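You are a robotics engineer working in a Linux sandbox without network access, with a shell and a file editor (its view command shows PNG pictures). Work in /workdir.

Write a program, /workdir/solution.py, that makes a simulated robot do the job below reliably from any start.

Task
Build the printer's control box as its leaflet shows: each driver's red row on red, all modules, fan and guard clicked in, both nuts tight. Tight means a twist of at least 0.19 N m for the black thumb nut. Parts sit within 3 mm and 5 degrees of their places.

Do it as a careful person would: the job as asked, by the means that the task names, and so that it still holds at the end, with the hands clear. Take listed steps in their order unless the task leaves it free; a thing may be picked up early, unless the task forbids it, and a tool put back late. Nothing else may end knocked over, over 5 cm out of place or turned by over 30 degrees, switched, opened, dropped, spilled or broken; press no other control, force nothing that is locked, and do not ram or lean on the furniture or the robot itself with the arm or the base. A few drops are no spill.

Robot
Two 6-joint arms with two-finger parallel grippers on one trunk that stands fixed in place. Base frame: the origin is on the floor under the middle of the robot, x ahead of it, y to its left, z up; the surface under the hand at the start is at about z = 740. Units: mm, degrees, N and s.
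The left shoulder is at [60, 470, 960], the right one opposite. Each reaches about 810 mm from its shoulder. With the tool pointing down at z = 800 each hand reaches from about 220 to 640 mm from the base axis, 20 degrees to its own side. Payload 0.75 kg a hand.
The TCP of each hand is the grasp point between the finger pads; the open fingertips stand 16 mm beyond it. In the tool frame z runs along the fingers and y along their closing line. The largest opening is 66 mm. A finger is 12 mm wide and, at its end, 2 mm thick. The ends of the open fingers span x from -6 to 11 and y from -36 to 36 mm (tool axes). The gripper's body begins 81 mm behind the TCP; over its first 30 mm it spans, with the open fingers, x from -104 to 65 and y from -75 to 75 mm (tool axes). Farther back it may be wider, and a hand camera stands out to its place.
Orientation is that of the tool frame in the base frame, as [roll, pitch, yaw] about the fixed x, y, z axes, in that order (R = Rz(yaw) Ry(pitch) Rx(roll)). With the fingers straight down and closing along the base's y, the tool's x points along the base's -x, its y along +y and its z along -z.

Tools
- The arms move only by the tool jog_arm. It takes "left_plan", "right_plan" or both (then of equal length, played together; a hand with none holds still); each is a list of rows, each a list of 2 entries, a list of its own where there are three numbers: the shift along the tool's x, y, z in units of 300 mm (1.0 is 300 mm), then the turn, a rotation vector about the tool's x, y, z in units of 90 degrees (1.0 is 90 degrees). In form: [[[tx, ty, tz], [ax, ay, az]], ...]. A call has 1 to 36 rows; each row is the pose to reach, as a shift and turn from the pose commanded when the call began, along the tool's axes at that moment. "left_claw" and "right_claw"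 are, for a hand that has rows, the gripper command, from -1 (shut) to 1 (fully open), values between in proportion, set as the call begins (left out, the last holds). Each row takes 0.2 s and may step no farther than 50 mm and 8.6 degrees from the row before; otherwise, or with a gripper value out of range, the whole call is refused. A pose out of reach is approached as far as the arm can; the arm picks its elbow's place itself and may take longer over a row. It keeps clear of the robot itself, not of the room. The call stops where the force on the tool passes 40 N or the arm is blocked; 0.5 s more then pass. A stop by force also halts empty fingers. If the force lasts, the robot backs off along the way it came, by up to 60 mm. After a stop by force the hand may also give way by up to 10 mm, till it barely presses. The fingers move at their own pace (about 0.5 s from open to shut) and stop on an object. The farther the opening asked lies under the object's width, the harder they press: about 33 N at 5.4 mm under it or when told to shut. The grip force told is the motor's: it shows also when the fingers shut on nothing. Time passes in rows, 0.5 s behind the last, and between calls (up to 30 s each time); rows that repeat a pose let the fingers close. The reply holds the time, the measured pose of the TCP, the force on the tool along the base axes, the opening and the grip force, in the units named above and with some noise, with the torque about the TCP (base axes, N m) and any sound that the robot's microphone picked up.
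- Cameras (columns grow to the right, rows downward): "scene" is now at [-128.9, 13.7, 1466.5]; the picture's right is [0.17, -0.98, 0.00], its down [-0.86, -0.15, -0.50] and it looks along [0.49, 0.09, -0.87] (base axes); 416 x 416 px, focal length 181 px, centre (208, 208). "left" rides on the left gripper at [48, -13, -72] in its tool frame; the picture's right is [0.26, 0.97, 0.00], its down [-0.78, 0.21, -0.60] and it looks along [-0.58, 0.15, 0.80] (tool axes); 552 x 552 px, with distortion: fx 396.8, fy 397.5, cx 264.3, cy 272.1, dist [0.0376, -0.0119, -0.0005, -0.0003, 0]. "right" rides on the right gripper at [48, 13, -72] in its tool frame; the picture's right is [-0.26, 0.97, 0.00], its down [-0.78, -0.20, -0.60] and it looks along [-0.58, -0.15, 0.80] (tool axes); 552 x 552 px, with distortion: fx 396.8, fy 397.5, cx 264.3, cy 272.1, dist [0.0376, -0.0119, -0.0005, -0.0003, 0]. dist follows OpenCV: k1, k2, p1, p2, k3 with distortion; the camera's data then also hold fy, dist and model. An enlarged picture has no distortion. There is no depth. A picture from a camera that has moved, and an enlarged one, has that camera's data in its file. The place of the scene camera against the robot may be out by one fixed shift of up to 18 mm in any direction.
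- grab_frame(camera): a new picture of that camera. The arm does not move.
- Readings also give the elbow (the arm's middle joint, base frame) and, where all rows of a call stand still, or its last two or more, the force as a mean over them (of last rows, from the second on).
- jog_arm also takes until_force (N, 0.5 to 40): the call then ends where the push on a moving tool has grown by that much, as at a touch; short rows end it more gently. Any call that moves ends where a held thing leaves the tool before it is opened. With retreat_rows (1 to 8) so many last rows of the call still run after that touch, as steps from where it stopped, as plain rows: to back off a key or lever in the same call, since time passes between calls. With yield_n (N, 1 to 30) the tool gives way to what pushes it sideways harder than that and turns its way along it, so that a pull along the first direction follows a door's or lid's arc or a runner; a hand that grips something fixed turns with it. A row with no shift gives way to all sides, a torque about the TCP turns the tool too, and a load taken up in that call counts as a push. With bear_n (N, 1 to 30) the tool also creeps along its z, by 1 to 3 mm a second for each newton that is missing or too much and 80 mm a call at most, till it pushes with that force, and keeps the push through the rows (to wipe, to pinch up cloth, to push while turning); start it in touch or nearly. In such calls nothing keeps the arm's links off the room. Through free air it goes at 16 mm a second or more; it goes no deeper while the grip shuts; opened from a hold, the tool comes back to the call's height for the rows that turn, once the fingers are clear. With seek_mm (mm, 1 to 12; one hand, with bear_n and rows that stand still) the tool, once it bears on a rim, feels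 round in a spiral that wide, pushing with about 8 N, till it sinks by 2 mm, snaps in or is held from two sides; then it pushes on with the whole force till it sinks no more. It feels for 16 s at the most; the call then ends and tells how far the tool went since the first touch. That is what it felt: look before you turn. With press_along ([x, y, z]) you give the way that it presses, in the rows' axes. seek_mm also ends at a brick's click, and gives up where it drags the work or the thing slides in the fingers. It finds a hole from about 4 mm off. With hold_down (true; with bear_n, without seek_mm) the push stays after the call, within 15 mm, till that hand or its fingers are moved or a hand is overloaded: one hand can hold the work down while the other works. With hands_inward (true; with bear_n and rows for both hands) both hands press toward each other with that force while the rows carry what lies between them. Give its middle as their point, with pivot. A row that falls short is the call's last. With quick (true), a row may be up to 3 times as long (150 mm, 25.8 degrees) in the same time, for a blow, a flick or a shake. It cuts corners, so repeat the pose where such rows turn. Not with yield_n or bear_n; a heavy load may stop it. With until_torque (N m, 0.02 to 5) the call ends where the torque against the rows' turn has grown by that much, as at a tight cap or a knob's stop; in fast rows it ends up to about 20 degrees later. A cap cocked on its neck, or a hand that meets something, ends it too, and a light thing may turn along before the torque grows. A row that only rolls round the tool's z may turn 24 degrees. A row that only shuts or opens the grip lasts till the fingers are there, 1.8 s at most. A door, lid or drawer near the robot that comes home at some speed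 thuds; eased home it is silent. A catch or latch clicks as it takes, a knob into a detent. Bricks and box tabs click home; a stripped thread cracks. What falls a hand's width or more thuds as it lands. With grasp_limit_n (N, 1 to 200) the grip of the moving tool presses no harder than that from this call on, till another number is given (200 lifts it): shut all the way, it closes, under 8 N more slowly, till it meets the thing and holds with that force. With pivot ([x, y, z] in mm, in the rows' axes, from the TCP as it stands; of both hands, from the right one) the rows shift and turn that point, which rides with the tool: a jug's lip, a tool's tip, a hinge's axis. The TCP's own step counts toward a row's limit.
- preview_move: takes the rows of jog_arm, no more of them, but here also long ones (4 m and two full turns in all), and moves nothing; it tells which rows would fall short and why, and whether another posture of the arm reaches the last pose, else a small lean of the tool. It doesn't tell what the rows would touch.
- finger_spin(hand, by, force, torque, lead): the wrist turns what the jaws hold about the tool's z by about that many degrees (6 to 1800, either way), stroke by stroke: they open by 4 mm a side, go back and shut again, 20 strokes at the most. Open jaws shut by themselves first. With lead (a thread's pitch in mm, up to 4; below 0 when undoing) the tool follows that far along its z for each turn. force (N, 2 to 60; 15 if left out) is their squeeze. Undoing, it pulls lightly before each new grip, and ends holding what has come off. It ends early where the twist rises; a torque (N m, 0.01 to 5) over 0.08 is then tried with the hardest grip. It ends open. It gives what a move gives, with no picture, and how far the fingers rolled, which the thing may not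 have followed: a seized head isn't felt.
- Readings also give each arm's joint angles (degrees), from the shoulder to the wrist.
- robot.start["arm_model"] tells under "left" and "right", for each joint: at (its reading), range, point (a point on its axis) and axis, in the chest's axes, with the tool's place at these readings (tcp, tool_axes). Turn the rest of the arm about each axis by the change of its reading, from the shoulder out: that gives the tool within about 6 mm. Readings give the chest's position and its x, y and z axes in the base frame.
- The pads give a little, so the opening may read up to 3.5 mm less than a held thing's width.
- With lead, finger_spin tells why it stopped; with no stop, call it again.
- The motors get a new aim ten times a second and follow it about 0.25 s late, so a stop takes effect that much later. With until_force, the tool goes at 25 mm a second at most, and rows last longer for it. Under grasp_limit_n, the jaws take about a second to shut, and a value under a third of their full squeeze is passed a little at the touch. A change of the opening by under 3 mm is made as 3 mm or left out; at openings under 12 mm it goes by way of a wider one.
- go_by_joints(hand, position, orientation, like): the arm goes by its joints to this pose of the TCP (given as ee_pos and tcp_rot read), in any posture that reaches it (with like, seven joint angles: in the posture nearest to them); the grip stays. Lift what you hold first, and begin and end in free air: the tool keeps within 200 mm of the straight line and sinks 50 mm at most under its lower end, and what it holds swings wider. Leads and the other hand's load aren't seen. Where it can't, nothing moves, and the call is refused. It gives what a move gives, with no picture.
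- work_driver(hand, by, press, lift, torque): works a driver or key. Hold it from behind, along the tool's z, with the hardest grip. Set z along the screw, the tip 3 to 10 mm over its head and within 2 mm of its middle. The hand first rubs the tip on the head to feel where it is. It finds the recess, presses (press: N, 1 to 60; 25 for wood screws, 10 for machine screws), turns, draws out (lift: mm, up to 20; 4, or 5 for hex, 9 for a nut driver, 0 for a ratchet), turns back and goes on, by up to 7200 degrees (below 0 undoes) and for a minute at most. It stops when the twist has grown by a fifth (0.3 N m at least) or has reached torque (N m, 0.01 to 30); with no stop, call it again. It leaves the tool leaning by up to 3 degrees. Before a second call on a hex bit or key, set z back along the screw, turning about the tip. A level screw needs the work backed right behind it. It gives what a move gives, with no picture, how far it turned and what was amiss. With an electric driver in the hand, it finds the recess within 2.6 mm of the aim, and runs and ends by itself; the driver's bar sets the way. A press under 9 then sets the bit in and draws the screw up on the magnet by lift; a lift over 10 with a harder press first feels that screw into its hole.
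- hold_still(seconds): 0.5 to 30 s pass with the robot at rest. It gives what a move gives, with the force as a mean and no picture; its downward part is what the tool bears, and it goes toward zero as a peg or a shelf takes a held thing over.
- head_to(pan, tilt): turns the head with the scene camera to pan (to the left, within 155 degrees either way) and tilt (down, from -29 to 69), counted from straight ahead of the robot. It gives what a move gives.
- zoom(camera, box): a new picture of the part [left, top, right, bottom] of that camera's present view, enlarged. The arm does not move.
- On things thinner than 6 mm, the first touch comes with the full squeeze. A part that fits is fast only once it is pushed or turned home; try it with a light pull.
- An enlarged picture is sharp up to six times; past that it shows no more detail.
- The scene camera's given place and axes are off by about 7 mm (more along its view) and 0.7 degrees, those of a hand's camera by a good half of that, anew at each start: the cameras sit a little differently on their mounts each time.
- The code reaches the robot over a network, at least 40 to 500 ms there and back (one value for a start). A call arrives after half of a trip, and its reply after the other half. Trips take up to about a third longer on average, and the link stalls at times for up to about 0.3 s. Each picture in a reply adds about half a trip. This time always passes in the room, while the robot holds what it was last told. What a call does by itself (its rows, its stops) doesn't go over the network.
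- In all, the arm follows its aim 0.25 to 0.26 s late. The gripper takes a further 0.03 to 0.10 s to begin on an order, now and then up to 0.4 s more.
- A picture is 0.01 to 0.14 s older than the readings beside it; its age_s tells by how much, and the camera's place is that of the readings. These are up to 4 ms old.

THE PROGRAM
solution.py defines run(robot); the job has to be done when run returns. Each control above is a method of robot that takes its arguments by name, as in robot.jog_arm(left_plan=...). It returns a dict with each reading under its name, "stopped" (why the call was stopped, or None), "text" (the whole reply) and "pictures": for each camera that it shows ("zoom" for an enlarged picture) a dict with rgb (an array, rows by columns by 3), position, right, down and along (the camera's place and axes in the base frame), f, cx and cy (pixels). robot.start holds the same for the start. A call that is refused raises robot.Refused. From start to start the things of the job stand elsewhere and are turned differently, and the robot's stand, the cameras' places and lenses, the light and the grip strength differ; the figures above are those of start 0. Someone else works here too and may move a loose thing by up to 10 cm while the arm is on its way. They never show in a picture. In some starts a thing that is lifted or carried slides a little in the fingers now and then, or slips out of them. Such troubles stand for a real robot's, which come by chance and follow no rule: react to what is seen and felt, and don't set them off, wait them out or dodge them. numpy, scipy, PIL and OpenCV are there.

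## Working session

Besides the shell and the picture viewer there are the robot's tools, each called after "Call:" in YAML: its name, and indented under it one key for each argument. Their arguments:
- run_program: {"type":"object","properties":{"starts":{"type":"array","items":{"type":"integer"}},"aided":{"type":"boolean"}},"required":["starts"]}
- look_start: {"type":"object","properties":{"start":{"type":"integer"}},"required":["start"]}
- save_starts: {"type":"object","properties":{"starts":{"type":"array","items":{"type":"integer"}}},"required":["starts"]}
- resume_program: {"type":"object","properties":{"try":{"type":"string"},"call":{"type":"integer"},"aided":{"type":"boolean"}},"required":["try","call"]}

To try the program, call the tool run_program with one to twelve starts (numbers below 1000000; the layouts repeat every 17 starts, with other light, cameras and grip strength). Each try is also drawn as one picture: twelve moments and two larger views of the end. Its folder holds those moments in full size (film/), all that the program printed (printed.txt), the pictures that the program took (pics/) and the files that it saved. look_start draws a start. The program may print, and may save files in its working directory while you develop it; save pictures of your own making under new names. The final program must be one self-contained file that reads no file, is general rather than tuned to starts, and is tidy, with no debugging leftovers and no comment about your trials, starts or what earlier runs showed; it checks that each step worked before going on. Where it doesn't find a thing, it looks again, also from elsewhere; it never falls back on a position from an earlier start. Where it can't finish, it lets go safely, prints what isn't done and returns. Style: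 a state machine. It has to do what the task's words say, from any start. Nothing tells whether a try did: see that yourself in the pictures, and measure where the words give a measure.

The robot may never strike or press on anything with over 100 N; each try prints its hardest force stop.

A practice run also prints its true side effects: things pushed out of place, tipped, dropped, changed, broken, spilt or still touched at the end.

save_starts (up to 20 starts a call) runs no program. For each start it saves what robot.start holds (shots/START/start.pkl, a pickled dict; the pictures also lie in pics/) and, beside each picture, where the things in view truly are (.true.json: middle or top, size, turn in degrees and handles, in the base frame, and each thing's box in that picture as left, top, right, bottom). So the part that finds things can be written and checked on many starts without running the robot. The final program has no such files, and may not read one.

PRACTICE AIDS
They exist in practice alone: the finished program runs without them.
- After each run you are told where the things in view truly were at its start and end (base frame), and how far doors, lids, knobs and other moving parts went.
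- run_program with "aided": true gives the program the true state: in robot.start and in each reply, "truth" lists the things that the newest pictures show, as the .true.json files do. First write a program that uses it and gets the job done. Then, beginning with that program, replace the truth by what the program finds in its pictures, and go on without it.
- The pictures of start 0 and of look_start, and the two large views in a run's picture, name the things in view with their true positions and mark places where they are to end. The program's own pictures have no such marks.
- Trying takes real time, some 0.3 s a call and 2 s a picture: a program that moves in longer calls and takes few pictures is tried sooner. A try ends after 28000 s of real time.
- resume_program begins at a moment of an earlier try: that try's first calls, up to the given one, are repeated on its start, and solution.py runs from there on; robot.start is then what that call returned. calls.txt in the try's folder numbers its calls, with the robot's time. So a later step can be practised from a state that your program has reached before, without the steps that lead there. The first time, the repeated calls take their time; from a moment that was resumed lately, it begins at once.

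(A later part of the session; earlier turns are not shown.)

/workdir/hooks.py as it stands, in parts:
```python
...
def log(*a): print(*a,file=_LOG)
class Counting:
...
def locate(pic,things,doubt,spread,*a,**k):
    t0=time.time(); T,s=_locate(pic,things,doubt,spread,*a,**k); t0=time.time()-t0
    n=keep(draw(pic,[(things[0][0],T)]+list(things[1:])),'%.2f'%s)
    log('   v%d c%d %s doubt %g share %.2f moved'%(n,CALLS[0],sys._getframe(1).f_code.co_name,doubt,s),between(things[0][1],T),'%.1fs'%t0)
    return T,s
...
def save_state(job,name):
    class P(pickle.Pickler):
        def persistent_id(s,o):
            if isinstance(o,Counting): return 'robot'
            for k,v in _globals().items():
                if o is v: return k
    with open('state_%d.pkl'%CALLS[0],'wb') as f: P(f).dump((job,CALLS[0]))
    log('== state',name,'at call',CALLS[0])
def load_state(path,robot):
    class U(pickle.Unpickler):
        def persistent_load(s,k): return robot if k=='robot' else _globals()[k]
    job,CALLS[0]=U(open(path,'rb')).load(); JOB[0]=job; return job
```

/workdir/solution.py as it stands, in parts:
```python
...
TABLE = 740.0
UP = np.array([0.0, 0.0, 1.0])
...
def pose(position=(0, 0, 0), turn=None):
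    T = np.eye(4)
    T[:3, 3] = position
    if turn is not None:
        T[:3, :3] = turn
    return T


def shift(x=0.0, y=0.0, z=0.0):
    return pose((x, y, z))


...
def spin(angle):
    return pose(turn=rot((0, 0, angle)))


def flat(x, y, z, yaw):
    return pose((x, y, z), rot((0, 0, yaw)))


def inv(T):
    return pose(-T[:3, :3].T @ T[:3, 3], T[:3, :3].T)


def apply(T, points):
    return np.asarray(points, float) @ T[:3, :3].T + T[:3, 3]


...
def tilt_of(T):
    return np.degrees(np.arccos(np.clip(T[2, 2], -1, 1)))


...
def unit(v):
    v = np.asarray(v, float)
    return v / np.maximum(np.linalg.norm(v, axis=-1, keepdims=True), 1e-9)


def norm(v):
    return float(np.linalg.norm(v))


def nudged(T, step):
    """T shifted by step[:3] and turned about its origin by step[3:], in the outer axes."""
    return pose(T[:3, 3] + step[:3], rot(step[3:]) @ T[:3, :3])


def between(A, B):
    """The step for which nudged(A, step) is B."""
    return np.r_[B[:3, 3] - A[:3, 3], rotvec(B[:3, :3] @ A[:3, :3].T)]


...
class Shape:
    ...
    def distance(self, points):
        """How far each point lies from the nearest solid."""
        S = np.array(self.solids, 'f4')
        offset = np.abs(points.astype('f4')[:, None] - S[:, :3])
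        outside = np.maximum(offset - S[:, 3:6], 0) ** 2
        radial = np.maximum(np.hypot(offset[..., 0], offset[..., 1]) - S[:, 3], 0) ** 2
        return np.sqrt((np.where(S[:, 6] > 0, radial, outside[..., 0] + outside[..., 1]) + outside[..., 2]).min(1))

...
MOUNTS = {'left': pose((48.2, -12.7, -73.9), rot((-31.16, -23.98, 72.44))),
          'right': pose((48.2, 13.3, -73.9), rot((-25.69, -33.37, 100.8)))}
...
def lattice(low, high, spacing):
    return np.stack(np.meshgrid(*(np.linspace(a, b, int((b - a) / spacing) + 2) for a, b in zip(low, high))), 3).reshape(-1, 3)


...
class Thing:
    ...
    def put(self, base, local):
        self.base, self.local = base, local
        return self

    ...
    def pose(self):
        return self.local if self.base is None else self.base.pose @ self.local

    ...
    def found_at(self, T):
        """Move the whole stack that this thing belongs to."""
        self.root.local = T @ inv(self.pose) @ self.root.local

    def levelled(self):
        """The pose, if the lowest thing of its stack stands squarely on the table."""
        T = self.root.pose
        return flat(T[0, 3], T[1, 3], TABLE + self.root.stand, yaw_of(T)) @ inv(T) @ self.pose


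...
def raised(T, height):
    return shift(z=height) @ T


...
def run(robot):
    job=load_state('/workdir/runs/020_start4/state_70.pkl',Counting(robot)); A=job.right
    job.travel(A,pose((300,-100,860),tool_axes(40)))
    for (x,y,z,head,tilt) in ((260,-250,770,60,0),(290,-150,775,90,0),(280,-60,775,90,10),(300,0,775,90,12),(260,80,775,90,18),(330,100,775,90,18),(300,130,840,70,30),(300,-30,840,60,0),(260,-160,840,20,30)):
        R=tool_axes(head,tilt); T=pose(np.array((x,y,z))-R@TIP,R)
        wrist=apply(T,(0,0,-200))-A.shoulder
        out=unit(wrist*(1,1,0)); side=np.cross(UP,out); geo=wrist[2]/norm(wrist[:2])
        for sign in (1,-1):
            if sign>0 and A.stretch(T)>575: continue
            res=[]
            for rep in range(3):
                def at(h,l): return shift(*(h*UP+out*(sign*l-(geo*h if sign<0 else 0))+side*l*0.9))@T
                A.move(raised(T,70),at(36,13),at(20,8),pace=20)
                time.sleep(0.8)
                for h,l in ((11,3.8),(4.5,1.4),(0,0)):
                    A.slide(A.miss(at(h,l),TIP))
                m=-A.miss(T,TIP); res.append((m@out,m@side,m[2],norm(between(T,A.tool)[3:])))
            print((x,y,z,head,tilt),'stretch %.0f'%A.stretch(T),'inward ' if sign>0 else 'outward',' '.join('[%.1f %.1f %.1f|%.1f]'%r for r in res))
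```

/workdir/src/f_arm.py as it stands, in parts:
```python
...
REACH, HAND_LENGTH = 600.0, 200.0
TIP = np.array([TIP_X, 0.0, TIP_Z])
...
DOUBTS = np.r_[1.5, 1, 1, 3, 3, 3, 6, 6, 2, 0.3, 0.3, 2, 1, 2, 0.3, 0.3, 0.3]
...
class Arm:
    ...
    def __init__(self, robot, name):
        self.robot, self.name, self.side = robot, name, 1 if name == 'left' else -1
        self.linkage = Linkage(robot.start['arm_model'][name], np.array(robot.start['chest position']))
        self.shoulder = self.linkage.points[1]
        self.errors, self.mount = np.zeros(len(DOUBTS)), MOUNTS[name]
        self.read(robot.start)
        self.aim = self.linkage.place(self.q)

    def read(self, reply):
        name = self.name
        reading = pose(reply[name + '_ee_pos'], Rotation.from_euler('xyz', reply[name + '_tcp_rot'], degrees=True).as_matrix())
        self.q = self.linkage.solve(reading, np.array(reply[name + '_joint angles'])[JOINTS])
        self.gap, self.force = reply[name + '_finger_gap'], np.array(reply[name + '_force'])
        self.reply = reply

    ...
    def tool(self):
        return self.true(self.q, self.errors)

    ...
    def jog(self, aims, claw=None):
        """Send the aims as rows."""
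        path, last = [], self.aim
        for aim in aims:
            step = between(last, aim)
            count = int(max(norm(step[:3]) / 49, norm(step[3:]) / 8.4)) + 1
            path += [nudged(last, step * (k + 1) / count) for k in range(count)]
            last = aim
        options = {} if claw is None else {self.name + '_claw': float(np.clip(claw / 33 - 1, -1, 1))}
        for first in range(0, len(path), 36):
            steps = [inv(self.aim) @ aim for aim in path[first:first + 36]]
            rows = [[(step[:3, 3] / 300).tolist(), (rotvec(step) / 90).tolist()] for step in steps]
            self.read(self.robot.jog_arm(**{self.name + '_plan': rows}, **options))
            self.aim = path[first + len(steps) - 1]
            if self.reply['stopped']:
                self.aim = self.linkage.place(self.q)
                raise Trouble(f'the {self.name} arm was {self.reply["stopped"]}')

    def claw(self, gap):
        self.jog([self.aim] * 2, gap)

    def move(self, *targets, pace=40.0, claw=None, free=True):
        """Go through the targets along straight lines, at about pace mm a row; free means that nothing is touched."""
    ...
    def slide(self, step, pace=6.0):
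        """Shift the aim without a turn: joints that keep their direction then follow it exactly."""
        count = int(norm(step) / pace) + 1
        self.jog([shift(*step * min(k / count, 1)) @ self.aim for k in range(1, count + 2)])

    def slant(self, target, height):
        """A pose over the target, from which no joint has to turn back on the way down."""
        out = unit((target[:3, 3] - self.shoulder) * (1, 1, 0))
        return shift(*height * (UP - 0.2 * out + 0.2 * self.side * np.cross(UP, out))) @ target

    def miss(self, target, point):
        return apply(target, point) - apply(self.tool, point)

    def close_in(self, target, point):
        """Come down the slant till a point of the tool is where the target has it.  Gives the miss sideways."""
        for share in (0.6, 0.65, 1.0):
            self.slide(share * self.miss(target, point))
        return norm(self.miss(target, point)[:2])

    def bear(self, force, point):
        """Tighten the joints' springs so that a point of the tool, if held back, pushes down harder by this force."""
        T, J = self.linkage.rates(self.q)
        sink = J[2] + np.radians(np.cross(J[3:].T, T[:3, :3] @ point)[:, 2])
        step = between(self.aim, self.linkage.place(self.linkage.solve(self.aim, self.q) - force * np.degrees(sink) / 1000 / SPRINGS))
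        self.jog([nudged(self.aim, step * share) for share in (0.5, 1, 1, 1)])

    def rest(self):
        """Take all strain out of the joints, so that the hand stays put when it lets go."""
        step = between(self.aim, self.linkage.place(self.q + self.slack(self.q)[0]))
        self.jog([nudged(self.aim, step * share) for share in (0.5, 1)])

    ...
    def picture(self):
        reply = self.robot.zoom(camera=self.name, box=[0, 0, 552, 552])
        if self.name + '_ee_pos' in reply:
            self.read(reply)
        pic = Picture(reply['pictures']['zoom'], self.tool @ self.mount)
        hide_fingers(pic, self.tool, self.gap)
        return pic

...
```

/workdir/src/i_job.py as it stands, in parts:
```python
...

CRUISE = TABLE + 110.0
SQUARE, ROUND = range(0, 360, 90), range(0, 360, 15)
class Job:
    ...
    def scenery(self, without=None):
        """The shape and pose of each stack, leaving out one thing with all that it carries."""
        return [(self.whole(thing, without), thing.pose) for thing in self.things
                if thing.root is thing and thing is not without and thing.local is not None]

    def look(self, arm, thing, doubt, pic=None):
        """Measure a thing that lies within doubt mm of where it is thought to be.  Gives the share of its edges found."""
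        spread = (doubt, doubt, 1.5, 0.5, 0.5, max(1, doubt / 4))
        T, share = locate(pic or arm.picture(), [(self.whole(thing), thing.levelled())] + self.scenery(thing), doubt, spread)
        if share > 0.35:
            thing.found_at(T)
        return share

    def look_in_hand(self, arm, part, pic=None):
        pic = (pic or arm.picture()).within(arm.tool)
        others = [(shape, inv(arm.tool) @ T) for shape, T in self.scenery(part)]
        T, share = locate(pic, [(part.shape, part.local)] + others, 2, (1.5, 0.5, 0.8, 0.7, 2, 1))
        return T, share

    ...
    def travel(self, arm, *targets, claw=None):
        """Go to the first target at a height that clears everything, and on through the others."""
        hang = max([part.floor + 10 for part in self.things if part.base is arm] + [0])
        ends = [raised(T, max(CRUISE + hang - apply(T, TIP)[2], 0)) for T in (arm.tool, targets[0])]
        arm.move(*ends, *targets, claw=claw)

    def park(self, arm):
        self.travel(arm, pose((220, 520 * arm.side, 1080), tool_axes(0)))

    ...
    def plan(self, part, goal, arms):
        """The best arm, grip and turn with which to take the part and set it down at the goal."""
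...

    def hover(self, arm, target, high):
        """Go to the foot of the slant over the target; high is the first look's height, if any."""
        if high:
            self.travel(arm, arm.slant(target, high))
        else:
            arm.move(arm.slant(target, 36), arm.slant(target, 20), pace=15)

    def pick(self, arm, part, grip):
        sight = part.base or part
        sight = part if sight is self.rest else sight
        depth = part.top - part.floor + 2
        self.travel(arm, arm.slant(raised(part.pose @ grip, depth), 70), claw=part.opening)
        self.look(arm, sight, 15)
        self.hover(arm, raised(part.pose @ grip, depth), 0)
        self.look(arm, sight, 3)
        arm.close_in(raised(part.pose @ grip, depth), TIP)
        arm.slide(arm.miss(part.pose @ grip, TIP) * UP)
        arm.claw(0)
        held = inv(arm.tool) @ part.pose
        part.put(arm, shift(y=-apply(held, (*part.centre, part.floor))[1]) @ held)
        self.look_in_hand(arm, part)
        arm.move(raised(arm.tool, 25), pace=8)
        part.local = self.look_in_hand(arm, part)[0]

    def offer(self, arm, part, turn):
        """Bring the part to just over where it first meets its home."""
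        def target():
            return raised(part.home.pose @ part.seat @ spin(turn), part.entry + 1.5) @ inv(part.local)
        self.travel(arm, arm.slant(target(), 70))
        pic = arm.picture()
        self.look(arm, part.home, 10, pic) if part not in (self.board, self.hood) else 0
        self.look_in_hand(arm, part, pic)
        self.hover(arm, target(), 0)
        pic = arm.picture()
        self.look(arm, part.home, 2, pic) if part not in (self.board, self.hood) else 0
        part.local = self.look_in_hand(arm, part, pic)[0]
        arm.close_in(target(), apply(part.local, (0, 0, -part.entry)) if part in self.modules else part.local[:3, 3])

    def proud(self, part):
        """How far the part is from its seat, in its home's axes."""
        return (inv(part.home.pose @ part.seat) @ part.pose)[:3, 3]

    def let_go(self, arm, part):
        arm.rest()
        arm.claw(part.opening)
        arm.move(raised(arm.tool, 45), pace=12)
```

```bash
cd /workdir && python - <<'EOF'
s=open('src/f_arm.py').read()
a=s.index("    def slant(self"); b=s.index("    def bear(self")
s=s[:a]+'''    def slant(self, target, height):
        """A pose over the target, from which no joint has to turn back on the way down."""
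        out = unit((target[:3, 3] - self.shoulder) * (1, 1, 0))
        return shift(*height * UP + min(0.36 * height, 13) * (0.9 * self.side * np.cross(UP, out) - out)) @ target

    def miss(self, target, point):
        return apply(target, point) - apply(self.tool, point)

    def hover(self, target):
        self.move(self.slant(target, 38), self.slant(target, 22), pace=20)

    def close_in(self, target, point, heights=(11, 5, 1.8, 0)):
        """Come down the slant till a point of the tool is where the target has it.  Gives the miss sideways."""
        for height in heights:
            self.slide(self.miss(self.slant(target, height), point))
        return norm(self.miss(target, point)[:2])

'''+s[b:]
s=s.replace('''            if self.reply['stopped']:''','''            self.clicks += self.reply['text'].count('click')
            if self.reply['stopped']:''')
s=s.replace("        self.errors, self.mount = np.zeros(len(DOUBTS)), MOUNTS[name]","        self.errors, self.mount, self.clicks = np.zeros(len(DOUBTS)), MOUNTS[name], 0")
open('src/f_arm.py','w').write(s)
s=open('src/i_job.py').read()
a=s.index("    def hover(self")
s=s[:a]+'''    def pick(self, arm, part, grip):
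        sight = part if part.base in (None, self.rest) else part.base
        depth = part.top - part.floor

        def target(height=0):
            return raised(part.pose @ grip, height)

        self.travel(arm, arm.slant(target(depth), 70), claw=part.opening)
        self.look(arm, sight, 15)
        arm.hover(target(depth - 8))
        self.look(arm, sight, 3)
        for height, side in ((depth + 3, 9), (depth / 2, 4), (0, 0)):
            arm.slide(arm.miss(raised(arm.slant(target(), side), height - side), TIP))
        arm.claw(0)
        held = inv(arm.tool) @ part.pose
        part.put(arm, shift(y=-apply(held, (*part.centre, part.floor))[1]) @ held)
        self.look_in_hand(arm, part)
        arm.move(raised(arm.tool, 25), pace=8)
        part.local = self.look_in_hand(arm, part)[0]

    def offer(self, arm, part, turn):
        """Bring the part to just over where it first meets its home."""
        def target():
            return raised(part.home.pose @ part.seat @ spin(turn), part.entry + 1.5) @ inv(part.local)
        self.travel(arm, arm.slant(target(), 70))
        pic = arm.picture()
        self.look(arm, part.home, 10, pic) if part not in (self.board, self.hood) else 0
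        self.look_in_hand(arm, part, pic)
        arm.hover(target())
        pic = arm.picture()
        self.look(arm, part.home, 2, pic) if part not in (self.board, self.hood) else 0
        part.local = self.look_in_hand(arm, part, pic)[0]
        point = apply(part.local, (0, 0, -part.entry)) if part in self.modules else part.local[:3, 3]
        for within in (0.6, 0.7, 0.8, 1.0):
            if arm.close_in(target(), point) < within:
                break
            arm.hover(target())

    def proud(self, part):
        """How far the part is from its seat, in its home's axes."""
        return (inv(part.home.pose @ part.seat) @ part.pose)[:3, 3]

    def let_go(self, arm, part):
        arm.rest()
        arm.claw(part.opening)
        arm.move(raised(arm.tool, 45), pace=12)

    def route(self):
        """The poses through which the plate can be pulled to where both hands reach all of it."""
        start = self.plate.levelled()
        rim = lattice((-102, -74, 3), (102, 74, 3), 12)
        others = self.scenery(self.plate)

        def room(T):
            return min(shape.distance(apply(inv(there) @ T, rim)).min() for shape, there in others)

        def cost(path):
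            steps = [nudged(a, between(a, b) * share) for a, b in zip([start] + path, path) for share in (0.2, 0.4, 0.6, 0.8, 1)]
            return path[1][1, 3] + 0.3 * abs(path[0][1, 3] - start[1, 3]) + 2 * sum(max(18 - room(T), 0) ** 2 for T in steps)

        return min(([flat(SITE_X, start[1, 3] + swerve, TABLE, -90), flat(SITE_X, y, TABLE, -90)]
                    for swerve in (-60, -30, 0, 30, 60) for y in range(20, 121, 20)), key=cost)
'''
s=s.replace("CRUISE = TABLE + 110.0","CRUISE, SITE_X = TABLE + 110.0, 290.0")
open('src/i_job.py','w').write(s)
EOF
cat > x9.py <<'EOF'
def run(robot):
    job=load_state('/workdir/runs/020_start4/state_70.pkl',Counting(robot))
    for a in job.arms: a.clicks=0
    B=job.board
    arm,grip,turn=job.plan(B,job.plate.pose@B.seat,[job.left])
    job.travel(arm,raised(job.plate.pose@B.seat@grip,100),claw=66); job.look(arm,job.plate,5)
    job.pick(arm,B,grip); job.offer(arm,B,turn)
    arm.slide(-6*UP)
    if job.proud(B)[2]>50: return
    arm.slide(-job.proud(B)[2]*UP,5)
    arm.slide(-2*UP)
    held=B.local; B.put(job.plate,B.seat); B.found_at(arm.tool@held)
    path=job.route(); log([(T[:3,3]) for T in path])
    link=inv(job.plate.levelled())@arm.tool
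    arm.move(*[T@link for T in path],pace=10,free=False)
    B.found_at(arm.tool@held)
    job.let_go(arm,B); job.look(arm,B,8); job.park(arm)
    save_state(job,'pulled')
    for M in job.modules[:2]:
        arm,grip,turn=job.plan(M,M.home.pose@M.seat,[job.right]); log(M.name,'tilt',180-tilt_of(grip))
        job.pick(arm,M,grip); job.offer(arm,M,turn); save_state(job,'offered')
        for k in range(3): arm.slide(-3*UP)
        while arm.force[2]<26 and not arm.clicks: arm.bear(5,M.local[:3,3])
        arm.clicks=0
        M.put(M.home,M.seat); job.let_go(arm,M); pic=arm.picture(); job.look(arm,B,2,pic)
        locate(pic,[(M.shape,M.pose)]+job.scenery(M),2,(.3,.3,3,1,1,1))
        save_state(job,'done')
EOF
cat src/*.py hooks.py x9.py > solution.py
```

```text
(no output)
```

Call:
resume_program:
  try: "020_start4"
  call: 70

```text
start 4: the program ran to its end; ended at 189 s after 27 calls; force stops 0; side effects: cb board is still touched; picture: runs/025_start4/film.png
truly, at the start (base frame, mm): steel base plate middle [455.0, 71.0, 775.0], turned -95.0 degrees; main board middle [421.0, 303.0, 766.0], turned -89.0 degrees; vented hood middle [665.0, 334.0, 772.0], turned -72.0 degrees; motor driver middle [518.0, -133.0, 761.0], turned -100.0 degrees; motor driver middle [512.0, -172.0, 761.0], turned -100.0 degrees; motor driver middle [505.0, -212.0, 761.0], turned -100.0 degrees; motor driver middle [498.0, -251.0, 761.0], turned -100.0 degrees; motor driver middle [453.0, -243.0, 761.0], turned -100.0 degrees; radio module middle [473.0, -125.0, 757.0], turned -100.0 degrees; heat sink middle [466.0, -164.0, 758.0], turned -100.0 degrees; heater relay middle [459.0, -204.0, 759.0], turned -100.0 degrees; terminal block middle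 [428.0, -117.0, 759.0], turned -100.0 degrees; terminal block middle [421.0, -156.0, 759.0], turned -100.0 degrees; red blade fuse middle [414.0, -196.0, 760.0], turned -100.0 degrees; yellow blade fuse middle [407.0, -235.0, 760.0], turned -100.0 degrees; cooling fan middle [639.0, 115.0, 750.0], turned -114.0 degrees
truly, at the end (base frame, mm): steel base plate middle [455.0, 71.0, 775.0], turned -95.0 degrees; main board middle [458.0, 67.0, 823.0], turned -95.0 degrees; vented hood middle [665.0, 334.0, 772.0], turned -72.0 degrees; motor driver middle [512.0, -172.0, 761.0], turned -100.0 degrees; motor driver middle [505.0, -212.0, 761.0], turned -100.0 degrees; motor driver middle [498.0, -251.0, 761.0], turned -100.0 degrees; motor driver middle [453.0, -243.0, 761.0], turned -100.0 degrees; radio module middle [473.0, -125.0, 757.0], turned -100.0 degrees; heat sink middle [466.0, -164.0, 758.0], turned -100.0 degrees; heater relay middle [459.0, -204.0, 759.0], turned -100.0 degrees; terminal block middle [428.0, -117.0, 759.0], turned -100.0 degrees; terminal block middle [421.0, -156.0, 759.0], turned -100.0 degrees; red blade fuse middle [414.0, -196.0, 760.0], turned -100.0 degrees; yellow blade fuse middle [407.0, -235.0, 760.0], turned -100.0 degrees; black thumb nut middle [596.0, -166.0, 747.0], turned 109.0 degrees; peg strip middle [604.0, -65.0, 750.0], turned -73.0 degrees
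```

```bash
cd /workdir && cat > L <<'EOF'
#!/bin/bash
# show the log of the last (or given) run, squeezed
d=$(ls -d runs/${1:-}* | tail -1); sed 's/  */ /g; s/\[ /[/g; s/ \]/]/g; s/\.\([] ]\)/\1/g' $d/log.txt
EOF
chmod +x L; ./L
```

```text
 c71 l move err [1.4 0.3 0.93 0.25 -0.5 0.22] F[-11 14 -0] gap 66.0/0
 v0 c72 look doubt 5 share 0.57 moved [-0.92 -0.55 0.49 0.11 -0.06 0.09] 0.3s
 c73 l move err [1.95 0.42 1.28 -0.12 -0.33 -0.37] F[2 -1 6] gap 29.9/0
 v1 c74 look doubt 15 share 0.77 moved [0.37 -0.37 -0.17 0.12 0.1 0.05] 0.4s
 c75 l move err [0.31 -0.96 0.3 -0.25 -0.18 0.15] F[-8 6 4] gap 29.9/0
 v2 c76 look doubt 3 share 0.70 moved [-0.45 -0.22 -0.26 0.09 0.14 -0.05] 0.4s
 c77 l slide [1.38 -5.01 -11.35] F[-6 5 3] gap 29.9/0
 c78 l slide [0.18 -3.43 -10.06] F[-7 6 4] gap 29.9/0
 c79 l slide [-0.11 -1.41 -6.57] F[-7 6 4] gap 29.9/0
 c80 l claw 0 F[-9 5 3] gap 15.0/33
 v3 c81 look_in_hand doubt 2 share 0.60 moved [-0.3 0.05 -0.28 -0.06 0.02 -0.14] 0.3s
 c82 l move err [0.35 0.39 -1.18 0.41 0.45 -0.29] F[-1 0 -10] gap 15.0/33
 v4 c83 look_in_hand doubt 2 share 0.59 moved [-0.33 0.06 -0.32 -0.12 -0.04 -0.13] 0.4s
 c84 l move err [-1.6 1.76 -0.75 0.25 -0.03 0] F[-12 14 -3] gap 15.0/33
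 v5 c85 look_in_hand doubt 2 share 0.57 moved [0.03 -0.02 -0.01 0.01 -0.04 0.01] 0.4s
 c86 l move err [0.39 -0.81 1.15 -0.1 -0.09 -0.05] proud [-9.93 -0.27 77.7] F[-10 12 0] gap 15.0/32
 v6 c87 look_in_hand doubt 2 share 0.56 moved [0.05 -0.02 -0 0.02 -0 0] 0.3s
 c88 l slide [-0.41 -4.49 -12.22] proud [-5.31 -0.19 66.45] F[-7 10 1] gap 15.0/33
 c89 l slide [-0.16 -2.76 -6.96] proud [-2.42 -0.49 58.61] F[-11 12 0] gap 15.0/32
 c90 l slide [0.36 -1.47 -2.32] proud [-0.47 0.04 56.08] F[-9 11 1] gap 15.0/33
 c91 l slide [-0.02 -0.35 -1.58] proud [0.35 0.45 55.22] F[-6 9 1] gap 15.0/33
 c91 l close_in miss [-0.36 0.5 -0.72] askew [-0.23 -0.29 -0.13] proud [0.35 0.45 55.22] F[-6 9 1] gap 15.0/33
 c92 l move err [-0.93 -0.35 -0.18 0.01 0.23 -0.07] proud [-10.31 -1.76 76.13] F[-10 13 0] gap 15.0/33
 c93 l slide [1.03 -4.93 -10.65] off [0.2 5.1 11.23] proud [-5.23 -0.14 65.72] F[-8 10 1] gap 15.0/33
 c94 l slide [-0.2 -2.68 -6.23] off [0.02 2.95 4.47] proud [-3.07 -0.16 58.96] F[-10 13 -0] gap 15.0/33
 c95 l slide [-0.02 -2.08 -2.67] off [0.54 0.87 1.06] proud [-1.02 0.52 55.56] F[-10 12 1] gap 15.0/34
 c96 l slide [-0.54 -0.87 -1.06] off [0.05 -0.28 0.33] proud [0.16 0.12 54.83] F[-9 12 1] gap 15.0/33
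 c96 l close_in miss [-0.05 0.28 -0.33] askew [-0 0.2 -0.13] proud [0.16 0.12 54.83] F[-9 12 1] gap 15.0/33
 c97 l slide [-0 -0 -6] off [2.43 -3.37 -1.74] proud [3.06 2.74 52.76] F[3 -2 3] gap 15.0/33
```

```bash
cd /workdir && python - <<'EOF'
s=open('src/f_arm.py').read()
a=s.index("    def slant(self"); b=s.index("    def miss(self")
s=s[:a]+'''    def slant(self, target, height):
        """A pose over the target, from which no joint has to turn back on the way down."""
        wrist = apply(target, (0, 0, -HAND_LENGTH)) - self.shoulder
        out, span = unit(wrist * (1, 1, 0)), norm(wrist)
        outside = min(0.36, 0.55 * np.sqrt(max(606 ** 2 - span ** 2, 0)) / span) if wrist[2] > 0.09 * span else -0.36
        return shift(*height * UP + min(height, 36) * (0.32 * self.side * np.cross(UP, out) + outside * out)) @ target

'''+s[b:]
open('src/f_arm.py','w').write(s)
s=open('src/i_job.py').read()
s=s.replace("def offer(self, arm, part, turn):","def offer(self, arm, part, turn, again=False):")
a=s.index("        self.travel(arm, arm.slant(target(), 70))\n        pic"); b=s.index("        arm.hover(target())\n        pic")
s=s[:a]+"        if not again:\n"+"".join("    "+l+"\n" for l in s[a:b].splitlines())+s[b:]
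s=s.replace("""            arm.hover(target())

""","""            arm.move(raised(arm.tool, 20), pace=10)
            arm.hover(target())

""")
open('src/i_job.py','w').write(s)
s=open('x9.py').read()
s=s.replace("""    arm.slide(-6*UP)
    if job.proud(B)[2]>50: return
""","""    for k in range(3):
        arm.slide(-5*UP)
        if job.proud(B)[2]<51.3: break
        arm.move(raised(arm.tool,15),pace=10); job.offer(arm,B,turn,True)
    else: return
""")
open('x9.py','w').write(s)
EOF
cat src/*.py hooks.py x9.py > solution.py
```

```text
(no output)
```

Call:
resume_program:
  try: "020_start4"
  call: 70

```text
start 4: the program ran to its end; ended at 217 s after 51 calls; force stops 0; side effects: cb board is still touched; picture: runs/026_start4/film.png
truly, at the start (base frame, mm): steel base plate middle [455.0, 71.0, 775.0], turned -95.0 degrees; main board middle [421.0, 303.0, 766.0], turned -89.0 degrees; vented hood middle [665.0, 334.0, 772.0], turned -72.0 degrees; motor driver middle [518.0, -133.0, 761.0], turned -100.0 degrees; motor driver middle [512.0, -172.0, 761.0], turned -100.0 degrees; motor driver middle [505.0, -212.0, 761.0], turned -100.0 degrees; motor driver middle [498.0, -251.0, 761.0], turned -100.0 degrees; motor driver middle [453.0, -243.0, 761.0], turned -100.0 degrees; radio module middle [473.0, -125.0, 757.0], turned -100.0 degrees; heat sink middle [466.0, -164.0, 758.0], turned -100.0 degrees; heater relay middle [459.0, -204.0, 759.0], turned -100.0 degrees; terminal block middle [428.0, -117.0, 759.0], turned -100.0 degrees; terminal block middle [421.0, -156.0, 759.0], turned -100.0 degrees; red blade fuse middle [414.0, -196.0, 760.0], turned -100.0 degrees; yellow blade fuse middle [407.0, -235.0, 760.0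], turned -100.0 degrees; cooling fan middle [639.0, 115.0, 750.0], turned -114.0 degrees
truly, at the end (base frame, mm): steel base plate middle [455.0, 71.0, 775.0], turned -95.0 degrees; main board middle [455.0, 70.0, 825.0], turned -96.0 degrees; vented hood middle [665.0, 334.0, 772.0], turned -72.0 degrees; motor driver middle [512.0, -172.0, 761.0], turned -100.0 degrees; motor driver middle [505.0, -212.0, 761.0], turned -100.0 degrees; motor driver middle [498.0, -251.0, 761.0], turned -100.0 degrees; motor driver middle [453.0, -243.0, 761.0], turned -100.0 degrees; radio module middle [473.0, -125.0, 757.0], turned -100.0 degrees; heat sink middle [466.0, -164.0, 758.0], turned -100.0 degrees; heater relay middle [459.0, -204.0, 759.0], turned -100.0 degrees; terminal block middle [428.0, -117.0, 759.0], turned -100.0 degrees; terminal block middle [421.0, -156.0, 759.0], turned -100.0 degrees; red blade fuse middle [414.0, -196.0, 760.0], turned -100.0 degrees; yellow blade fuse middle [407.0, -235.0, 760.0], turned -100.0 degrees; black thumb nut middle [596.0, -166.0, 747.0], turned 109.0 degrees; board rest middle [421.0, 302.0, 747.0], turned -89.0 degrees
```

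```bash
cd /workdir && ./L | tail -n +14
```

```text
 c84 l move err [0.52 2.43 0.74 -0.07 -0.17 0.34] F[-13 14 -4] gap 15.0/33
 v5 c85 look_in_hand doubt 2 share 0.57 moved [0.05 -0.02 0.01 0.01 0.01 0] 0.4s
 c86 l move err [0.3 0.25 -0.84 0.09 0.06 -0.21] proud [-0.9 9.86 75.61] F[3 -3 3] gap 15.0/33
 v6 c87 look_in_hand doubt 2 share 0.56 moved [0.06 -0.02 0.01 0.03 -0 -0.01] 0.3s
 c88 l slide [-5.08 -0.11 -10.09] proud [0.26 3.76 64.1] F[4 -4 2] gap 15.0/33
 c89 l slide [-1.55 0.64 -4.59] proud [-0.62 2.75 58.67] F[3 -4 3] gap 15.0/32
 c90 l slide [-2.01 -0.3 -2.37] proud [0.43 1.02 57.01] F[4 -3 3] gap 15.0/33
 c91 l slide [-0.98 0.62 -2.51] proud [-0.77 -0.48 53.38] F[4 -4 2] gap 15.0/33
 c91 l close_in miss [0.41 -0.71 1.12] askew [0.27 0.28 -0.38] proud [-0.77 -0.48 53.38] F[4 -4 2] gap 15.0/33
 c92 l move err [0.46 -1.26 -0.94 0.02 -0.14 0.02] proud [0.37 0.13 72.55] F[0 1 -9] gap 15.0/33
 c93 l move err [-0.88 0.1 -0.43 0.1 0.16 0.2] proud [-0.96 8.62 75.95] F[3 -2 4] gap 15.0/33
 c94 l slide [-3.86 -0.21 -10.45] off [3.9 0.26 10.48] proud [-0.7 3.85 64.98] F[4 -2 4] gap 15.0/34
 c95 l slide [-1.71 -0.3 -5.48] off [2.93 -0.35 6.16] proud [0 2.94 60.66] F[3 -2 4] gap 15.0/33
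 c96 l slide [-2.14 0.34 -4.36] off [0.15 0.36 0.74] proud [-0.48 0.11 55.24] F[2 -0 3] gap 15.0/33
 c97 l slide [-0.15 -0.36 -0.74] off [-0.05 0.36 0.44] proud [-0.46 -0.09 54.94] F[1 0 3] gap 15.0/33
 c97 l close_in miss [0.05 -0.36 -0.44] askew [0.16 0.16 0.03] proud [-0.46 -0.09 54.94] F[1 0 3] gap 15.0/33
 c98 l slide [-0 -0 -5] off [0.55 -0.32 -2.92] proud [0.17 0.56 51.58] F[2 -1 6] gap 15.0/34
 c99 l move err [-0.01 0.26 1.01 0.14 0.17 -0.01] proud [-0.16 0.45 67.47] F[1 -2 -8] gap 15.0/33
 c100 l move err [-0.3 -1.11 -1.52 -0.22 -0.11 0.19] proud [0.34 9.43 75.06] F[3 -2 3] gap 15.0/33
 v7 c101 look_in_hand doubt 2 share 0.58 moved [0.01 -0.01 0.01 0 0.01 -0.01] 0.4s
 c102 l slide [-4.56 1.13 -9.55] off [4.52 1.79 7.22] proud [-2.28 4.35 61.7] F[4 -5 3] gap 15.0/33
 c103 l slide [-2.33 -1.84 -2.2] off [2.03 -0.81 5.83] proud [0.52 2.07 60.32] F[5 -5 2] gap 15.0/33
 c104 l slide [-1.24 0.78 -4.02] off [0.32 0.71 1.11] proud [-0.85 0.24 55.59] F[5 -4 2] gap 15.0/33
 c105 l slide [-0.31 -0.72 -1.09] off [-0.16 0.21 0.71] proud [-0.31 -0.2 55.19] F[1 -2 2] gap 15.0/33
 c105 l close_in miss [0.17 -0.22 -0.69] askew [0.08 0.17 0.04] proud [-0.31 -0.2 55.19] F[1 -2 2] gap 15.0/33
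 c106 l slide [-0 -0 -5] off [0.16 -0.85 -1.22] proud [0.73 0.22 53.28] F[3 -2 4] gap 15.0/33
 c107 l move err [0.18 0.56 0.21 0.13 0.08 -0.11] proud [0.16 0.31 68.43] F[0 0 -10] gap 15.0/33
 c108 l move err [-1.22 0.38 -0.4 -0.1 -0 0] proud [-0.99 8.36 76.1] F[3 -2 2] gap 15.0/34
 v8 c109 look_in_hand doubt 2 share 0.57 moved [0 -0.01 0.02 0.02 -0 -0] 0.3s
 c110 l slide [-3.59 -0.26 -10.59] off [5.3 0.02 12.1] proud [-0.57 5.26 66.58] F[3 -3 2] gap 15.0/33
 c111 l slide [-3.1 -0.06 -7.08] off [1.8 -0.12 4.35] proud [-0.14 1.79 58.83] F[1 0 4] gap 15.0/33
 c112 l slide [-1.01 0.1 -2.53] off [1.17 -0.03 1.45] proud [-0.17 1.15 55.93] F[3 -2 4] gap 15.0/33
 c113 l slide [-1.17 0.03 -1.43] off [0.08 -0.54 -0.74] proud [0.43 0.1 53.74] F[3 -2 3] gap 15.0/33
 c113 l close_in miss [-0.07 0.54 0.76] askew [-0.15 0.02 -0.16] proud [0.43 0.1 53.74] F[3 -2 3] gap 15.0/33
 c114 l slide [-0 -0 -5] off [-0.17 -0.73 -2.74] proud [0.64 -0.12 51.76] F[4 -2 6] gap 15.0/33
 c115 l move err [0.88 -0.34 -0.03 0.02 -0.01 -0.21] proud [1.02 0.8 66.74] F[2 1 -9] gap 15.0/33
 c116 l move err [-0.69 -0.11 0.23 0.01 0.22 -0.18] proud [-0.44 8.84 76.57] F[4 -2 3] gap 15.0/33
 v9 c117 look_in_hand doubt 2 share 0.58 moved [0.19 0 0.01 -0 0.23 -0.18] 0.4s
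 c118 l slide [-4.04 0.13 -11.06] off [5.36 -0.26 11.49] proud [-0.48 5.35 65.98] F[3 -2 3] gap 15.0/33
 c119 l slide [-3.19 0.03 -6.48] off [2.56 -0 4.58] proud [-0.5 2.54 59.07] F[3 -2 3] gap 15.0/33
 c120 l slide [-1.78 -0.2 -2.77] off [0.01 -0.52 0.82] proud [0.23 0.04 55.31] F[4 -3 3] gap 15.0/34
 c121 l slide [-0.03 0.34 -0.81] off [-0.17 -0.47 0.56] proud [0.19 -0.14 55.05] F[-0 1 3] gap 15.0/34
 c121 l close_in miss [0.15 0.29 -0.55] askew [0.3 0.19 -0.17] proud [0.19 -0.14 55.05] F[-0 1 3] gap 15.0/34
```

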